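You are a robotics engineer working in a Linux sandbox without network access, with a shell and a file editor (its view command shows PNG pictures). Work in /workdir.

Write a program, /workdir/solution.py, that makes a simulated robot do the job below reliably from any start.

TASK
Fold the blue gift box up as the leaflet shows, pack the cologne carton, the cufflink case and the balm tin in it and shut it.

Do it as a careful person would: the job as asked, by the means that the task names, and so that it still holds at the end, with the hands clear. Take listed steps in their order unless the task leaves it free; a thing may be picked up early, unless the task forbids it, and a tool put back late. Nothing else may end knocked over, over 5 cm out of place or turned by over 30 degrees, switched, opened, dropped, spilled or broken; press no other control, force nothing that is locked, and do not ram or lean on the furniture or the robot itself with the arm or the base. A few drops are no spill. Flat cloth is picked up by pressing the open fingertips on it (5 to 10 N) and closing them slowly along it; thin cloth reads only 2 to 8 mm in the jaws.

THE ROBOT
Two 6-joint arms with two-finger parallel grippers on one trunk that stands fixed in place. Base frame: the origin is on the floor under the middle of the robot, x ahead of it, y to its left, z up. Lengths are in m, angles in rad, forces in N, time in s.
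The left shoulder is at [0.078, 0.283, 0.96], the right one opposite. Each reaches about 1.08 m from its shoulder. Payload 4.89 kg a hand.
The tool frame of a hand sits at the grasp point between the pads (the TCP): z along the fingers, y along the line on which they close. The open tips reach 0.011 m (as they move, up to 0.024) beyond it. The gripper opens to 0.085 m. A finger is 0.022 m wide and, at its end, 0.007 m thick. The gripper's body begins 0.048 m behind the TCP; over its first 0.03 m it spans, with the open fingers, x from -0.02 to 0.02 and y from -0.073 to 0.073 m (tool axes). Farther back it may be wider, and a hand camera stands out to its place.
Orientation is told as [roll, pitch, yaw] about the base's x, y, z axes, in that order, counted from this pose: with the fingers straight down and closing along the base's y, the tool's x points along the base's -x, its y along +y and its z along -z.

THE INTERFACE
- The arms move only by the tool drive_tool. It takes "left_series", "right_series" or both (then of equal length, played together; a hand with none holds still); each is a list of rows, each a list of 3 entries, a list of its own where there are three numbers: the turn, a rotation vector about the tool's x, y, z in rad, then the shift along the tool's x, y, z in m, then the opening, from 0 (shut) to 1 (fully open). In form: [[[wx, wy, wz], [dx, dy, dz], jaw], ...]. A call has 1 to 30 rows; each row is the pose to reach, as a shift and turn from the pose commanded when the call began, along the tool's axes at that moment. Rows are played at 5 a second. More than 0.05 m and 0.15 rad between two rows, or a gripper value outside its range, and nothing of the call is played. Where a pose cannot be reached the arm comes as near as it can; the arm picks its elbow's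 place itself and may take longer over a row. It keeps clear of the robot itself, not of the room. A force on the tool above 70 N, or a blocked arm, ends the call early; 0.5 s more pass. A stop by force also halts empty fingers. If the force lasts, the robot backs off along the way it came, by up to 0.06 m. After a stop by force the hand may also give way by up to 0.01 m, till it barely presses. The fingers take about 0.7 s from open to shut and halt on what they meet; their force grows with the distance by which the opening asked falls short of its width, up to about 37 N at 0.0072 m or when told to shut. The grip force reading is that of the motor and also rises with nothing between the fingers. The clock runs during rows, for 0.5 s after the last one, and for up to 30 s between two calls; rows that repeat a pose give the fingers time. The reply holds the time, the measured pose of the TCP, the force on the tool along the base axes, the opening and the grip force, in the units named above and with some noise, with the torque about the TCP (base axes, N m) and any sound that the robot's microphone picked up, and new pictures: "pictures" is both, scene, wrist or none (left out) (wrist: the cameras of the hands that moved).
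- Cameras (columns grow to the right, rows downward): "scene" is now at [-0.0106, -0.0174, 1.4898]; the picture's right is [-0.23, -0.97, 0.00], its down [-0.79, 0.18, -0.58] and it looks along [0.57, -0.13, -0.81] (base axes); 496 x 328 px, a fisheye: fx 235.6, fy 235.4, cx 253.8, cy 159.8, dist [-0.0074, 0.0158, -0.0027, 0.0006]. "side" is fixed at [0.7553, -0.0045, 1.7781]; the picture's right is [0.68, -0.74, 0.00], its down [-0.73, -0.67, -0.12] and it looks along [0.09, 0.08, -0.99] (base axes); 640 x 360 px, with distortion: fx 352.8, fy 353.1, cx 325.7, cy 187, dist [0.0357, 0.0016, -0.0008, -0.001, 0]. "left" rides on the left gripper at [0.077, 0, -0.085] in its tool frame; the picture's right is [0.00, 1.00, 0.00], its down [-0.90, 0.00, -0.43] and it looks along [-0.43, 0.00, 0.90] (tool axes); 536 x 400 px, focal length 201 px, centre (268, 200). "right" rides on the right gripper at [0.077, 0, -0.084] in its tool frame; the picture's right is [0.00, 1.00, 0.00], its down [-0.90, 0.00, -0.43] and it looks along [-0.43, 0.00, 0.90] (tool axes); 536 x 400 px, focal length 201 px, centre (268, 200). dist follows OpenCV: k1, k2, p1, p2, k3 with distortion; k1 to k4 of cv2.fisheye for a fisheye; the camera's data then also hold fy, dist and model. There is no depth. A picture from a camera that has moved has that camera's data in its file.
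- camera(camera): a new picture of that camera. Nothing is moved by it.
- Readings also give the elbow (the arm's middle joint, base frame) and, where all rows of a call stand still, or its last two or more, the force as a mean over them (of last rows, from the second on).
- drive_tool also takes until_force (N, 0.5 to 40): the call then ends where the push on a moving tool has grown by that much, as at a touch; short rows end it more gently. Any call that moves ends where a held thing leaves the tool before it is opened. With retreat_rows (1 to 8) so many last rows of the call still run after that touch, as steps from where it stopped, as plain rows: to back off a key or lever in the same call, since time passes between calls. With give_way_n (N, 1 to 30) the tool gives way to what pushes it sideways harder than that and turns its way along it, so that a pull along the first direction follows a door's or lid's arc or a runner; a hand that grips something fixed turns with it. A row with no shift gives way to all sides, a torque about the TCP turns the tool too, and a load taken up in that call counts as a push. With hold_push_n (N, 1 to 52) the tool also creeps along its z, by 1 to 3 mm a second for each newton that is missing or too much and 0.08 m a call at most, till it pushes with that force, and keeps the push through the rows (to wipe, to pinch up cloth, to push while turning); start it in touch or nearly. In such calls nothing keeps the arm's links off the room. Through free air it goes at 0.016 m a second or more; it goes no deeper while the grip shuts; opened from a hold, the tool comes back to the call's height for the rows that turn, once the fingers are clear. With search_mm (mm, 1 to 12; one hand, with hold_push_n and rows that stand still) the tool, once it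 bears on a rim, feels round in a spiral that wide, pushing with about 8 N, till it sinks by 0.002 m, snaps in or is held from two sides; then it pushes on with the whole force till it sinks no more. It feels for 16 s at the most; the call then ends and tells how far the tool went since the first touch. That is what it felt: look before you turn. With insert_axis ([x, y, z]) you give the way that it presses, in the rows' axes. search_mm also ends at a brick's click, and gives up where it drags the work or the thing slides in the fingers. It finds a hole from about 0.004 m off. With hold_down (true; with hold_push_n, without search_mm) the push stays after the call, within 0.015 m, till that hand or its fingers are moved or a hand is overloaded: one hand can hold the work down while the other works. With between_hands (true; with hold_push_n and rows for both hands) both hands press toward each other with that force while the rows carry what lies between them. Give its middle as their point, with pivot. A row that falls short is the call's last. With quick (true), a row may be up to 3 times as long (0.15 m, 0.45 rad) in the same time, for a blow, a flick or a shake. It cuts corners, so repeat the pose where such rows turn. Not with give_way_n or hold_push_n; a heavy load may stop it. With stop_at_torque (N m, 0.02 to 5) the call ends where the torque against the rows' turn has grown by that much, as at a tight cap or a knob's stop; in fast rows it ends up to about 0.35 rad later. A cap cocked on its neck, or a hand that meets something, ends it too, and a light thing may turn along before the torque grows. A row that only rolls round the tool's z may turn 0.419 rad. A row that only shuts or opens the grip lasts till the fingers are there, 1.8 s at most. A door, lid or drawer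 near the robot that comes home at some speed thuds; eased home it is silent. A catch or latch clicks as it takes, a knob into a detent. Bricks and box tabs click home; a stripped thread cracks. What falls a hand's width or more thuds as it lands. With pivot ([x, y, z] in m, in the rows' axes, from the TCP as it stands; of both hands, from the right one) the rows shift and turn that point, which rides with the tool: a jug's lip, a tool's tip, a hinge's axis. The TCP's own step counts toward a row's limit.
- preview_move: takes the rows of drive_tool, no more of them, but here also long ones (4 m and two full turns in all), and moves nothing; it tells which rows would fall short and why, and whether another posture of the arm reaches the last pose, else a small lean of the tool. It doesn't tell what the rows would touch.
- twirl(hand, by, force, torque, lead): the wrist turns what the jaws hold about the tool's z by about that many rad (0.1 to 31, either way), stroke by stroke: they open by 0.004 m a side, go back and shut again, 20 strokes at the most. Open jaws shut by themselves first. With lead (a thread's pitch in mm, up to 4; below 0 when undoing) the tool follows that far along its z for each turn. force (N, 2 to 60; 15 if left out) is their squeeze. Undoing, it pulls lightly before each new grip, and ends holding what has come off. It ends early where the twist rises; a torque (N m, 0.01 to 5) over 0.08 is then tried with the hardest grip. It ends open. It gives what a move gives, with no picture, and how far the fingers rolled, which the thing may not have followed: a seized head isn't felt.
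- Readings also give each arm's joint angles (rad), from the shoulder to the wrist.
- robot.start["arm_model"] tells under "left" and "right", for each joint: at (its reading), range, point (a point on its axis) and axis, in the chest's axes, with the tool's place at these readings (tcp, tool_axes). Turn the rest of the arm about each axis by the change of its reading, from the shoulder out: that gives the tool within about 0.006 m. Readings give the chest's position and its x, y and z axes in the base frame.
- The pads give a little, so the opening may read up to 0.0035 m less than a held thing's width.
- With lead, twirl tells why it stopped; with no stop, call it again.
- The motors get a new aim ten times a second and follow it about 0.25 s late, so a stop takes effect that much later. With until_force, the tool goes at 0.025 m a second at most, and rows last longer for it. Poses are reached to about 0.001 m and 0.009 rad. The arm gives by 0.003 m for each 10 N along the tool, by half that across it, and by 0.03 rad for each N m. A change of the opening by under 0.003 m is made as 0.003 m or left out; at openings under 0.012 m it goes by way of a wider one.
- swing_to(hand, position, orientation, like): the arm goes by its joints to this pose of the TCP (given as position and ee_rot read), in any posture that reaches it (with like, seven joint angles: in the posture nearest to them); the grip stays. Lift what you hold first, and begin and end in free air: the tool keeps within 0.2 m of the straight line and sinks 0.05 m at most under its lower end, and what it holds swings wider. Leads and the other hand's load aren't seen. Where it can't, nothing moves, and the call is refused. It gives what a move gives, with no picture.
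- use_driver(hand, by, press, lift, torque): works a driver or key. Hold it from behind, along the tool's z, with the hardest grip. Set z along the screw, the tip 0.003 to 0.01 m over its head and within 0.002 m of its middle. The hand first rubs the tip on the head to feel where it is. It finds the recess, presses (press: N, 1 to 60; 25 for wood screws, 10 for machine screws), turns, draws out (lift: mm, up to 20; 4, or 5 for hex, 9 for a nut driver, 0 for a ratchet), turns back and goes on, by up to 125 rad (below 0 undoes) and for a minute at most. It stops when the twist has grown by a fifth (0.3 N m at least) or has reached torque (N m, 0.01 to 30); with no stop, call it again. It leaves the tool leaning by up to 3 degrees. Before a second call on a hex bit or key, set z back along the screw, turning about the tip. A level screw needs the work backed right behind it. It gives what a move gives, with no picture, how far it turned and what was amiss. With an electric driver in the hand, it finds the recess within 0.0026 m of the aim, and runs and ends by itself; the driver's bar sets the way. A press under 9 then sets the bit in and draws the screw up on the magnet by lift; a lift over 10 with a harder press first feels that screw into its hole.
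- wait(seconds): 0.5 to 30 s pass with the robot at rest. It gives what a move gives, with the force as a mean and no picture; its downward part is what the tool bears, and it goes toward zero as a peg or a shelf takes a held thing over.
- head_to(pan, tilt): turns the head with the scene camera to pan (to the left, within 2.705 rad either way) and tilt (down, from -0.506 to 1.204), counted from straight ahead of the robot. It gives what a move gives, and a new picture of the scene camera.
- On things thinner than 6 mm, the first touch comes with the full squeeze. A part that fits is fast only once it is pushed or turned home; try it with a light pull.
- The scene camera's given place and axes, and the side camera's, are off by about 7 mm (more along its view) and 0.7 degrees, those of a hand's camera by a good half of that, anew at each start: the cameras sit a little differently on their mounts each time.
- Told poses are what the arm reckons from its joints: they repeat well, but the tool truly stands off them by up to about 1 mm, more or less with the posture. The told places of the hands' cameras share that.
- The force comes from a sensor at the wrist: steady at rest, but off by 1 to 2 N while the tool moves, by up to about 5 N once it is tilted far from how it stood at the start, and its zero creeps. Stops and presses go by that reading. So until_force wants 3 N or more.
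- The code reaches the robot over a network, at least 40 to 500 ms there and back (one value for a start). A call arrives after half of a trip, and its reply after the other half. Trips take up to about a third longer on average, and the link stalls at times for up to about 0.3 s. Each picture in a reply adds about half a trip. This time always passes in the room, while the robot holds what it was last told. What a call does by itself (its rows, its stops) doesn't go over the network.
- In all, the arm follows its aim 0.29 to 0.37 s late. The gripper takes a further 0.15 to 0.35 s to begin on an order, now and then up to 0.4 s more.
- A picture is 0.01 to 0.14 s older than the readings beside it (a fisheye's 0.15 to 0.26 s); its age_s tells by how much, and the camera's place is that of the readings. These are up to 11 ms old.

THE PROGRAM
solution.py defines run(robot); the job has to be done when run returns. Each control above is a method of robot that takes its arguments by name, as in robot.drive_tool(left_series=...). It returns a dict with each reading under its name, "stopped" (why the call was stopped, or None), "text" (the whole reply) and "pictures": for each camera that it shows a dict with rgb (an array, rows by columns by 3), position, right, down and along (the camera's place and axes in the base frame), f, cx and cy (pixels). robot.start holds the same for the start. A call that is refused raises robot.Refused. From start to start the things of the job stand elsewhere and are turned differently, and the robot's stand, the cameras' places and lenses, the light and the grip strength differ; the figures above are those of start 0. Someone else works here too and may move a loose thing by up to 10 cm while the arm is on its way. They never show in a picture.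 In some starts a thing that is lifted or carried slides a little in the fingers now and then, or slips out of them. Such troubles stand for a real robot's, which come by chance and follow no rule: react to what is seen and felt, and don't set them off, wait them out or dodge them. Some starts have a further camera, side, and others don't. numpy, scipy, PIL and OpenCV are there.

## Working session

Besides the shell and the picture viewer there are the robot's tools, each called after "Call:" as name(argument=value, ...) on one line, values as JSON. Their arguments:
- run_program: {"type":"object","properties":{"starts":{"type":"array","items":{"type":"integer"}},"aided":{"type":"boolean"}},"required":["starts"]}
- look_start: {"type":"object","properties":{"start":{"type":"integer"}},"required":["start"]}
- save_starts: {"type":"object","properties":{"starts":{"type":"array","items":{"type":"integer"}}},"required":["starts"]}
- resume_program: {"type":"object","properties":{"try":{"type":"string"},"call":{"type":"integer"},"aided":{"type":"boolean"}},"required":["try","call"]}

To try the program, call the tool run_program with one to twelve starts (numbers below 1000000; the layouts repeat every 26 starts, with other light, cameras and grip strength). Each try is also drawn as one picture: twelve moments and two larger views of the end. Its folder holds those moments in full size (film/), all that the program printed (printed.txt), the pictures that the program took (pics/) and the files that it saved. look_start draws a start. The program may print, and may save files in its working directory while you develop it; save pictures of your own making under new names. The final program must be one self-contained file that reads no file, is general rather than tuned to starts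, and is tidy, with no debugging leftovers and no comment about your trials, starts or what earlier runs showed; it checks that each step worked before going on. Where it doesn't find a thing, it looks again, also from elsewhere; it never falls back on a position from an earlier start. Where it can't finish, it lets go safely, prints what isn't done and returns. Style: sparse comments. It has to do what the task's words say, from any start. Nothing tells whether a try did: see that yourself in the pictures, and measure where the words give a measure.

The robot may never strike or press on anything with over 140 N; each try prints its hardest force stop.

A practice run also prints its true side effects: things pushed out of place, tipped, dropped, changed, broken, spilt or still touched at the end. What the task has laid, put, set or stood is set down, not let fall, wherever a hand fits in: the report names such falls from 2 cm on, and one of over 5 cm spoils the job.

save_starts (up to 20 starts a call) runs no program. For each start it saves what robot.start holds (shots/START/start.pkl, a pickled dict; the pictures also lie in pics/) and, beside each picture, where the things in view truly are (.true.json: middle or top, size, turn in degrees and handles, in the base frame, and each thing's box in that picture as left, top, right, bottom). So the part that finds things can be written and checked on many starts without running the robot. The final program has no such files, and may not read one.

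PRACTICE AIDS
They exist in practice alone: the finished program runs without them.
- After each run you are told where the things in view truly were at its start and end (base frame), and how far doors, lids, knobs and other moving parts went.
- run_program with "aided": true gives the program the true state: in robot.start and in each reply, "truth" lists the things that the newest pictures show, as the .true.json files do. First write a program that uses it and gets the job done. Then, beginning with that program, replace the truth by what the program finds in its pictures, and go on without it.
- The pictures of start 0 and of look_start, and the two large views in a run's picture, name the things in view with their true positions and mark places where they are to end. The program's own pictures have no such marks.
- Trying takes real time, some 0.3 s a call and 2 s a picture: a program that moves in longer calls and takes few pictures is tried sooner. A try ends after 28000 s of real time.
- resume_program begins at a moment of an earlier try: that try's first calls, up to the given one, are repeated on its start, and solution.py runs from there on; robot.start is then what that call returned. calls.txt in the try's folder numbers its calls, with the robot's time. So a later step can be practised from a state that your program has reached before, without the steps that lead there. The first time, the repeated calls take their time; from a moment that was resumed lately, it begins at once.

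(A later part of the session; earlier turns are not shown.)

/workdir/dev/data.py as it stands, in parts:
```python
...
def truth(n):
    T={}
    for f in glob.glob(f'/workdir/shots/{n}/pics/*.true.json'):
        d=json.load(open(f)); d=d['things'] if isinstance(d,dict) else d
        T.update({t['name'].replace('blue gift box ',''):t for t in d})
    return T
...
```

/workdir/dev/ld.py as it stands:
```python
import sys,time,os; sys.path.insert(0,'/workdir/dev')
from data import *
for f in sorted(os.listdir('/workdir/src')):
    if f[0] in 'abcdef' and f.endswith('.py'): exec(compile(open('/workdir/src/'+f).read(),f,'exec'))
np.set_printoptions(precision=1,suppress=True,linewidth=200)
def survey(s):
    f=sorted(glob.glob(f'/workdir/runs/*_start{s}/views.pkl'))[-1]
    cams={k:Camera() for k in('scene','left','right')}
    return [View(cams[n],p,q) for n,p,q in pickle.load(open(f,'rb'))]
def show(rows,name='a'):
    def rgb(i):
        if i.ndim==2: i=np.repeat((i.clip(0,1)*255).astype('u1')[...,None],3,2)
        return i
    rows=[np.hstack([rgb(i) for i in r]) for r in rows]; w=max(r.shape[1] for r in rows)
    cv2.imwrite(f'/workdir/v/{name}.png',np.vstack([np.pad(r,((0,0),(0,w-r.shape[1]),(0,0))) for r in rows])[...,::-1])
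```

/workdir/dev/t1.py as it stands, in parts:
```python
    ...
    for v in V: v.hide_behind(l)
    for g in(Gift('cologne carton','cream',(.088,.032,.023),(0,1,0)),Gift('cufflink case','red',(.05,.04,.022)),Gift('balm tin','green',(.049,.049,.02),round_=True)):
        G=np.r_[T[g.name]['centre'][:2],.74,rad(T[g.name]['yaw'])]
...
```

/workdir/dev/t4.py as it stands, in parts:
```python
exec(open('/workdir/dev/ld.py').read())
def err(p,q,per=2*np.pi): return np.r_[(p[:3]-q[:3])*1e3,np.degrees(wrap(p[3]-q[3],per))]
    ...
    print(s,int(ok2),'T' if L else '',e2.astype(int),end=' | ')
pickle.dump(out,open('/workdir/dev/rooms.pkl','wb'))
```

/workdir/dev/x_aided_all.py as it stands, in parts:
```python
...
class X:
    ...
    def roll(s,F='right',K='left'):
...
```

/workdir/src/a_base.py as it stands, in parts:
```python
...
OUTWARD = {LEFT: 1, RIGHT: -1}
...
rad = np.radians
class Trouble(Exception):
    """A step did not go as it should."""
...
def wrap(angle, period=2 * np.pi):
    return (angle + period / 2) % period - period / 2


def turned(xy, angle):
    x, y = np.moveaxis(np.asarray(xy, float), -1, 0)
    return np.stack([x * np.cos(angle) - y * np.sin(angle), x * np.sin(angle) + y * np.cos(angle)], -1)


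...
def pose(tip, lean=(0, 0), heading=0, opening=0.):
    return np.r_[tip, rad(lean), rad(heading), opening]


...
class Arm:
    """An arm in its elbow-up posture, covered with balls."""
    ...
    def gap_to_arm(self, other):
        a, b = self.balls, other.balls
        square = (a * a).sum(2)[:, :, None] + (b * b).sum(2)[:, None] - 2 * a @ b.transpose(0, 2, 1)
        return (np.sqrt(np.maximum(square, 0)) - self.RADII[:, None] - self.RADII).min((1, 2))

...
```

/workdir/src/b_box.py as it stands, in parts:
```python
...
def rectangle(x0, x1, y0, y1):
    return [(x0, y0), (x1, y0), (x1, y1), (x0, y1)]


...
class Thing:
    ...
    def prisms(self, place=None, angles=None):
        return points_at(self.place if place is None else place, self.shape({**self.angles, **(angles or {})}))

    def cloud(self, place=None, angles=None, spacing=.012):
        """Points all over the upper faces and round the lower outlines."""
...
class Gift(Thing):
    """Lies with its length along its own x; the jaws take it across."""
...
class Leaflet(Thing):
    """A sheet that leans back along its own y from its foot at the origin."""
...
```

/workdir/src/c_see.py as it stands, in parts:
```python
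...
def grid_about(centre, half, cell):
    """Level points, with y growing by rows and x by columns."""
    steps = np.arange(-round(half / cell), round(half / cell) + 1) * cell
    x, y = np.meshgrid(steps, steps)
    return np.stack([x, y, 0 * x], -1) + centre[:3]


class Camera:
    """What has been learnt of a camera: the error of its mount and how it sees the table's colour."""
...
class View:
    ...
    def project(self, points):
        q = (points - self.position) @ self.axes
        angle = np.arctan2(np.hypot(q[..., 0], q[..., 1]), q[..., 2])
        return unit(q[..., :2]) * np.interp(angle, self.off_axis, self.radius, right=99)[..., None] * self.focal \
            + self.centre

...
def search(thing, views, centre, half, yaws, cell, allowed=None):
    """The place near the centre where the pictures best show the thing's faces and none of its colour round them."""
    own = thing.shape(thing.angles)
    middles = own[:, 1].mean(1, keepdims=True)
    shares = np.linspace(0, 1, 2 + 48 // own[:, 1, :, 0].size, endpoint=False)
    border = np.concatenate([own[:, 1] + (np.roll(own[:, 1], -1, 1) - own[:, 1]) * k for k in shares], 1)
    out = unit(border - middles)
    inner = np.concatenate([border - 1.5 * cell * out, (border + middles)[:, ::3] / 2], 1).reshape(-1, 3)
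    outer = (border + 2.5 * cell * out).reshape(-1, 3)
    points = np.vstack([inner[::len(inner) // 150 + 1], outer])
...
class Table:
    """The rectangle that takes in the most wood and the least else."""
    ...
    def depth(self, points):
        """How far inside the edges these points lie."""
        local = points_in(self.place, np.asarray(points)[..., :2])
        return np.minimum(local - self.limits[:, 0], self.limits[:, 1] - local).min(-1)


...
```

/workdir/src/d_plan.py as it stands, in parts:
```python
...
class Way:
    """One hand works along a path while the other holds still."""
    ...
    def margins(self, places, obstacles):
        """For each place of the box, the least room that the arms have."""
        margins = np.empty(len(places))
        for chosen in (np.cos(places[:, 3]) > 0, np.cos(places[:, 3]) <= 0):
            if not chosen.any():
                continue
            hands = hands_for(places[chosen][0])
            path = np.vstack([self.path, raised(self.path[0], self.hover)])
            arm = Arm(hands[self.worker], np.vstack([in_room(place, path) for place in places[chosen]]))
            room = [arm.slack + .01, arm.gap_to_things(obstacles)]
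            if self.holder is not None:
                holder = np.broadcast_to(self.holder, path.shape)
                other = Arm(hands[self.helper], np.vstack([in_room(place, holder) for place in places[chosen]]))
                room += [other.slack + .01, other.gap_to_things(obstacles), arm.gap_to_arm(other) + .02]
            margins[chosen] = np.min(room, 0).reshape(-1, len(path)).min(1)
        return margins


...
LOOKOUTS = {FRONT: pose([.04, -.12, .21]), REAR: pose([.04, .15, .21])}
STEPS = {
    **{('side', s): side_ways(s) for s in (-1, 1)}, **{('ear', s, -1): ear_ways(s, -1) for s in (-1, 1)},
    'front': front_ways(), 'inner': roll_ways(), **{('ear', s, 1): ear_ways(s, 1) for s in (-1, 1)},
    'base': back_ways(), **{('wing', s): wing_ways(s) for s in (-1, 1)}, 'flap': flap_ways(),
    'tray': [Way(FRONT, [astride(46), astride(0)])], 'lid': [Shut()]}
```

```bash
cd /workdir && cat >> src/d_plan.py <<'E'


def at_places(places, points):
    return turned(np.asarray(points)[:, :2], places[:, 3:]) + places[:, None, :2]


class Layout:
    """Where the box and the gifts can lie so that the arms have room for what is still to do."""
    SUPPORTS = np.array(rectangle(-SIDE_X, SIDE_X, -WALL_Y, WALL_Y) + [(-.03, .19), (.03, .19)])
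    MIDDLE = np.array([[0, .05]])

    def __init__(self, table, leaflet, box):
        self.table, self.box = table, box
        self.obstacles = cKDTree(leaflet.cloud())
        self.leaflet = cKDTree(leaflet.cloud()[:, :2])

    def footprint(self, steps):
        """What the box and the working fingers cover, in the box's frame."""
        points = [self.box.cloud(np.zeros(4))[:, :2]]
        for way in (STEPS[name][0] for name in steps):
            tips = way.path[way.path[:, 2] < .035, :2]
            points += [tips + corner for corner in rectangle(-.013, .013, -.013, .013)]
        return np.vstack(points)

    def in_the_way(self, gift, places, footprint):
        outline = turned(gift.cloud()[:, :2] - places[:, None, :2], -places[:, 3:])
        return cKDTree(footprint).query(outline, distance_upper_bound=.012)[0].min(1) < .012

    def clearance(self, places, footprint):
        outline = footprint[cv2.convexHull(footprint.astype(np.float32), returnPoints=False)[:, 0]]
        outline = np.vstack([outline, (outline + np.roll(outline, 1, 0)) / 2])
        return self.leaflet.query(at_places(places, outline), distance_upper_bound=.1)[0].min(1)

    def margins(self, places, steps, least=-.01):
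        margins = np.minimum(self.table.depth(at_places(places, self.SUPPORTS)).min(1) - .005, .03)
        left = margins > least
        margins[left] = np.minimum(margins[left], self.clearance(places[left], self.footprint(steps)) - .005)
        for ways in [STEPS[name] for name in steps] + [[Way(role, [at])] for role, at in LOOKOUTS.items()]:
            left = margins > least
            if left.any():
                best = np.max([way.margins(places[left], self.obstacles) for way in ways], 0)
                margins[left] = np.minimum(margins[left], best)
        return margins

    def best_place(self, steps, gifts):
        here, footprint = self.box.place, self.footprint(steps)
        place, least = here, -.01
        for half, cell, turns in ((.33, .03, np.arange(-180, 180, 12)), (.03, .01, np.arange(-8, 9, 4))):
            spots = grid_about(place, half, cell).reshape(-1, 3)
            places = np.vstack([np.c_[spots, np.full(len(spots), place[3] + turn)] for turn in rad(turns)] + [here])
            places = places[self.table.depth(at_places(places, self.SUPPORTS)).min(1) > .01]
            places = places[self.clearance(places, footprint) > .005]
            if not len(places):
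                raise Trouble('there is no room on the table to fold the box')
            travel = np.linalg.norm((at_places(places, self.MIDDLE) - at_places(here[None], self.MIDDLE))[:, 0], axis=1)
            cost = .015 * travel + .005 * abs(wrap(places[:, 3] - here[3])) + .002 * (travel > 1e-6)
            for gift in gifts:
                cost += self.in_the_way(gift, places, footprint) * (.003 if can_reach(gift.place).any() else .02)
            scores = np.full(len(places), -1.)
            for batch in np.array_split(cost.argsort(), len(places) // 100 + 1):
                least = max(least, scores.max() + cost[batch[0]])
                if least < .03:
                    scores[batch] = self.margins(places[batch], steps, least) - cost[batch]
            place, least = places[scores.argmax()], -.01
        return place

    def route(self, goal, gifts):
        """Places through which the box can slide to the goal, bowed out where it has to be."""
        here, footprint = self.box.place, self.footprint([])
        share = np.linspace(0, 1, 25)[:, None]
        yaws = here[3] + share * wrap(goal[3] - here[3])
        start, end = at_places(np.array([here, goal]), self.MIDDLE)[:, 0]
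        routes = []
        for bow in [np.zeros(2), *(turned([size, 0], way) for size in (.03, .06, .1) for way in rad(range(0, 360, 45)))]:
            middles = start + (end - start) * share + 4 * share * (1 - share) * bow
            places = np.c_[middles - turned(self.MIDDLE, yaws[:, 0]), np.full(len(share), here[2]), yaws]
            clearance = self.clearance(places, footprint)
            if clearance.min() > min(.025, clearance[[0, -1]].min() - .001) and self.table.depth(middles).min() > .05:
                swept = sum(self.in_the_way(gift, places, footprint).any() * (1 if can_reach(gift.place).any() else 5)
                            for gift in gifts)
                routes.append((swept + 8 * np.linalg.norm(bow), places))
        if not routes:
            raise Trouble('the box cannot be slid to where there is room to fold it')
        return min(routes, key=lambda each: each[0])[1]


def can_reach(spots, margin=.01):
    """For each hand, whether it reaches these spots on the table pointing straight down."""
    spots = np.atleast_2d(spots)
    poses = np.c_[spots[:, :3], np.zeros((len(spots), 4))]
    return np.array([Arm(hand, poses).slack > margin for hand in HANDS])
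E
python3 - <<'E'
s=open('/workdir/src/d_plan.py').read()
s=s.replace("arm.gap_to_arm(other) + .02]","arm.gap_to_arm(other) + .025]")
open('/workdir/src/d_plan.py','w').write(s)
E
cat > dev/t5.py <<'E'
exec(open('/workdir/dev/ld.py').read())
rooms=pickle.load(open('/workdir/dev/rooms.pkl','rb')); ims=[]
def world(s):
    P,L,tb=rooms[s]; T=truth(s); b=Box(); b.place=P.copy(); l=Leaflet(); l.place=L; tab=Table.__new__(Table); tab.__dict__.update(tb)
    if s==7: l.place=np.array([.90,.27,.74,rad(-41)])
    G=[Gift('cologne carton','cream',(.088,.032,.023),(0,1,0)),Gift('cufflink case','red',(.05,.04,.022)),Gift('balm tin','green',(.049,.049,.02),round_=True)]
    for g in G: g.place=np.r_[T[g.name]['centre'][:2],.74,rad(T[g.name]['yaw'])]
    return b,l,tab,G
if __name__=='__main__':
  for s in range(26):
    b,l,tab,G=world(s); lay=Layout(tab,l,b); t=time.time(); m0=lay.margins(b.place[None],list(STEPS),-1)[0]
    p=lay.best_place(list(STEPS),G); m=lay.margins(p[None],list(STEPS))[0]
    try: R=lay.route(p,G)
    except Trouble: R=p[None]; print('NO ROUTE')
    blk=[g.name[1] for g in G if lay.in_the_way(g,R,lay.footprint([])).any() or lay.in_the_way(g,p[None],lay.footprint(STEPS))[0]]
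    print(s,int(m0*1e3),int(m*1e3),(p*[100,100,0,57.3]).astype(int)[[0,1,3]],'turn',int(np.degrees(wrap(p[3]-b.place[3]))),blk,round(time.time()-t))
    v=View(Camera(),start(s)['pictures']['scene'],{h:pose([.4,.4*OUTWARD[h],1.1]) for h in HANDS})
    Gd=grid_about(np.array([.7,0,.74]),.6,.005)[::-1,::-1].transpose(1,0,2); im=cv2.remap(v.picture['rgb'],v.project(Gd).astype('f'),None,1)
    px=lambda p:(int((.6-p[1])/.005),int((1.3-p[0])/.005))
    for q in l.cloud(spacing=.04): cv2.circle(im,px(q),0,(255,0,255))
    for q in b.prisms(p): cv2.polylines(im,[np.array([px(k) for k in q[0]])],True,(255,255,0))
    cv2.putText(im,str(s),(5,20),0,.7,(255,0,0),2); ims.append(im)
  show([ims[i:i+7] for i in range(0,26,7)])
E
python3 dev/t5.py
```

```text
0 -124 30 [66  3 -7] turn 0 ['o', 'u'] 1
1 7 30 [ 65  13 -30] turn 0 [] 1
2 -65 30 [68  0 -4] turn 0 ['u'] 1
3 -5 30 [ 57   0 -12] turn 4 [] 1
4 -85 29 [  67   -2 -157] turn -7 ['u'] 1
5 30 30 [57  7 -6] turn 0 [] 1
6 -99 30 [67 -4 25] turn -4 ['u'] 1
7 30 30 [ 58   3 -38] turn 0 [] 1
8 -87 30 [55 12 17] turn -11 ['u'] 1
9 16 30 [ 67   6 -24] turn 4 [] 1
10 17 30 [  56    8 -113] turn -4 [] 1
11 -40 30 [ 61   5 -42] turn 24 [] 1
12 30 30 [ 68   1 -13] turn 0 [] 1
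13 4 30 [ 65   9 -35] turn 20 ['u'] 1
14 -54 30 [65  1  3] turn 0 ['u'] 1
15 30 30 [59 -5 -9] turn 0 [] 1
16 -21 30 [ 68  15 175] turn 0 ['u'] 2
17 30 30 [70 -9  7] turn 0 [] 1
18 -69 30 [60  5 30] turn 0 ['u'] 1
19 -116 30 [  65   11 -167] turn -51 ['u'] 2
20 -172 24 [ 66   9 -19] turn -8 ['u'] 1
21 28 28 [ 55  -7 -57] turn 0 [] 1
22 -139 30 [  62  -17 -149] turn -124 ['u'] 3
23 30 30 [59 -1  9] turn 0 [] 1
24 -10 30 [63  4  5] turn 0 [] 1
25 -54 30 [ 69   9 112] turn 16 [] 1
```

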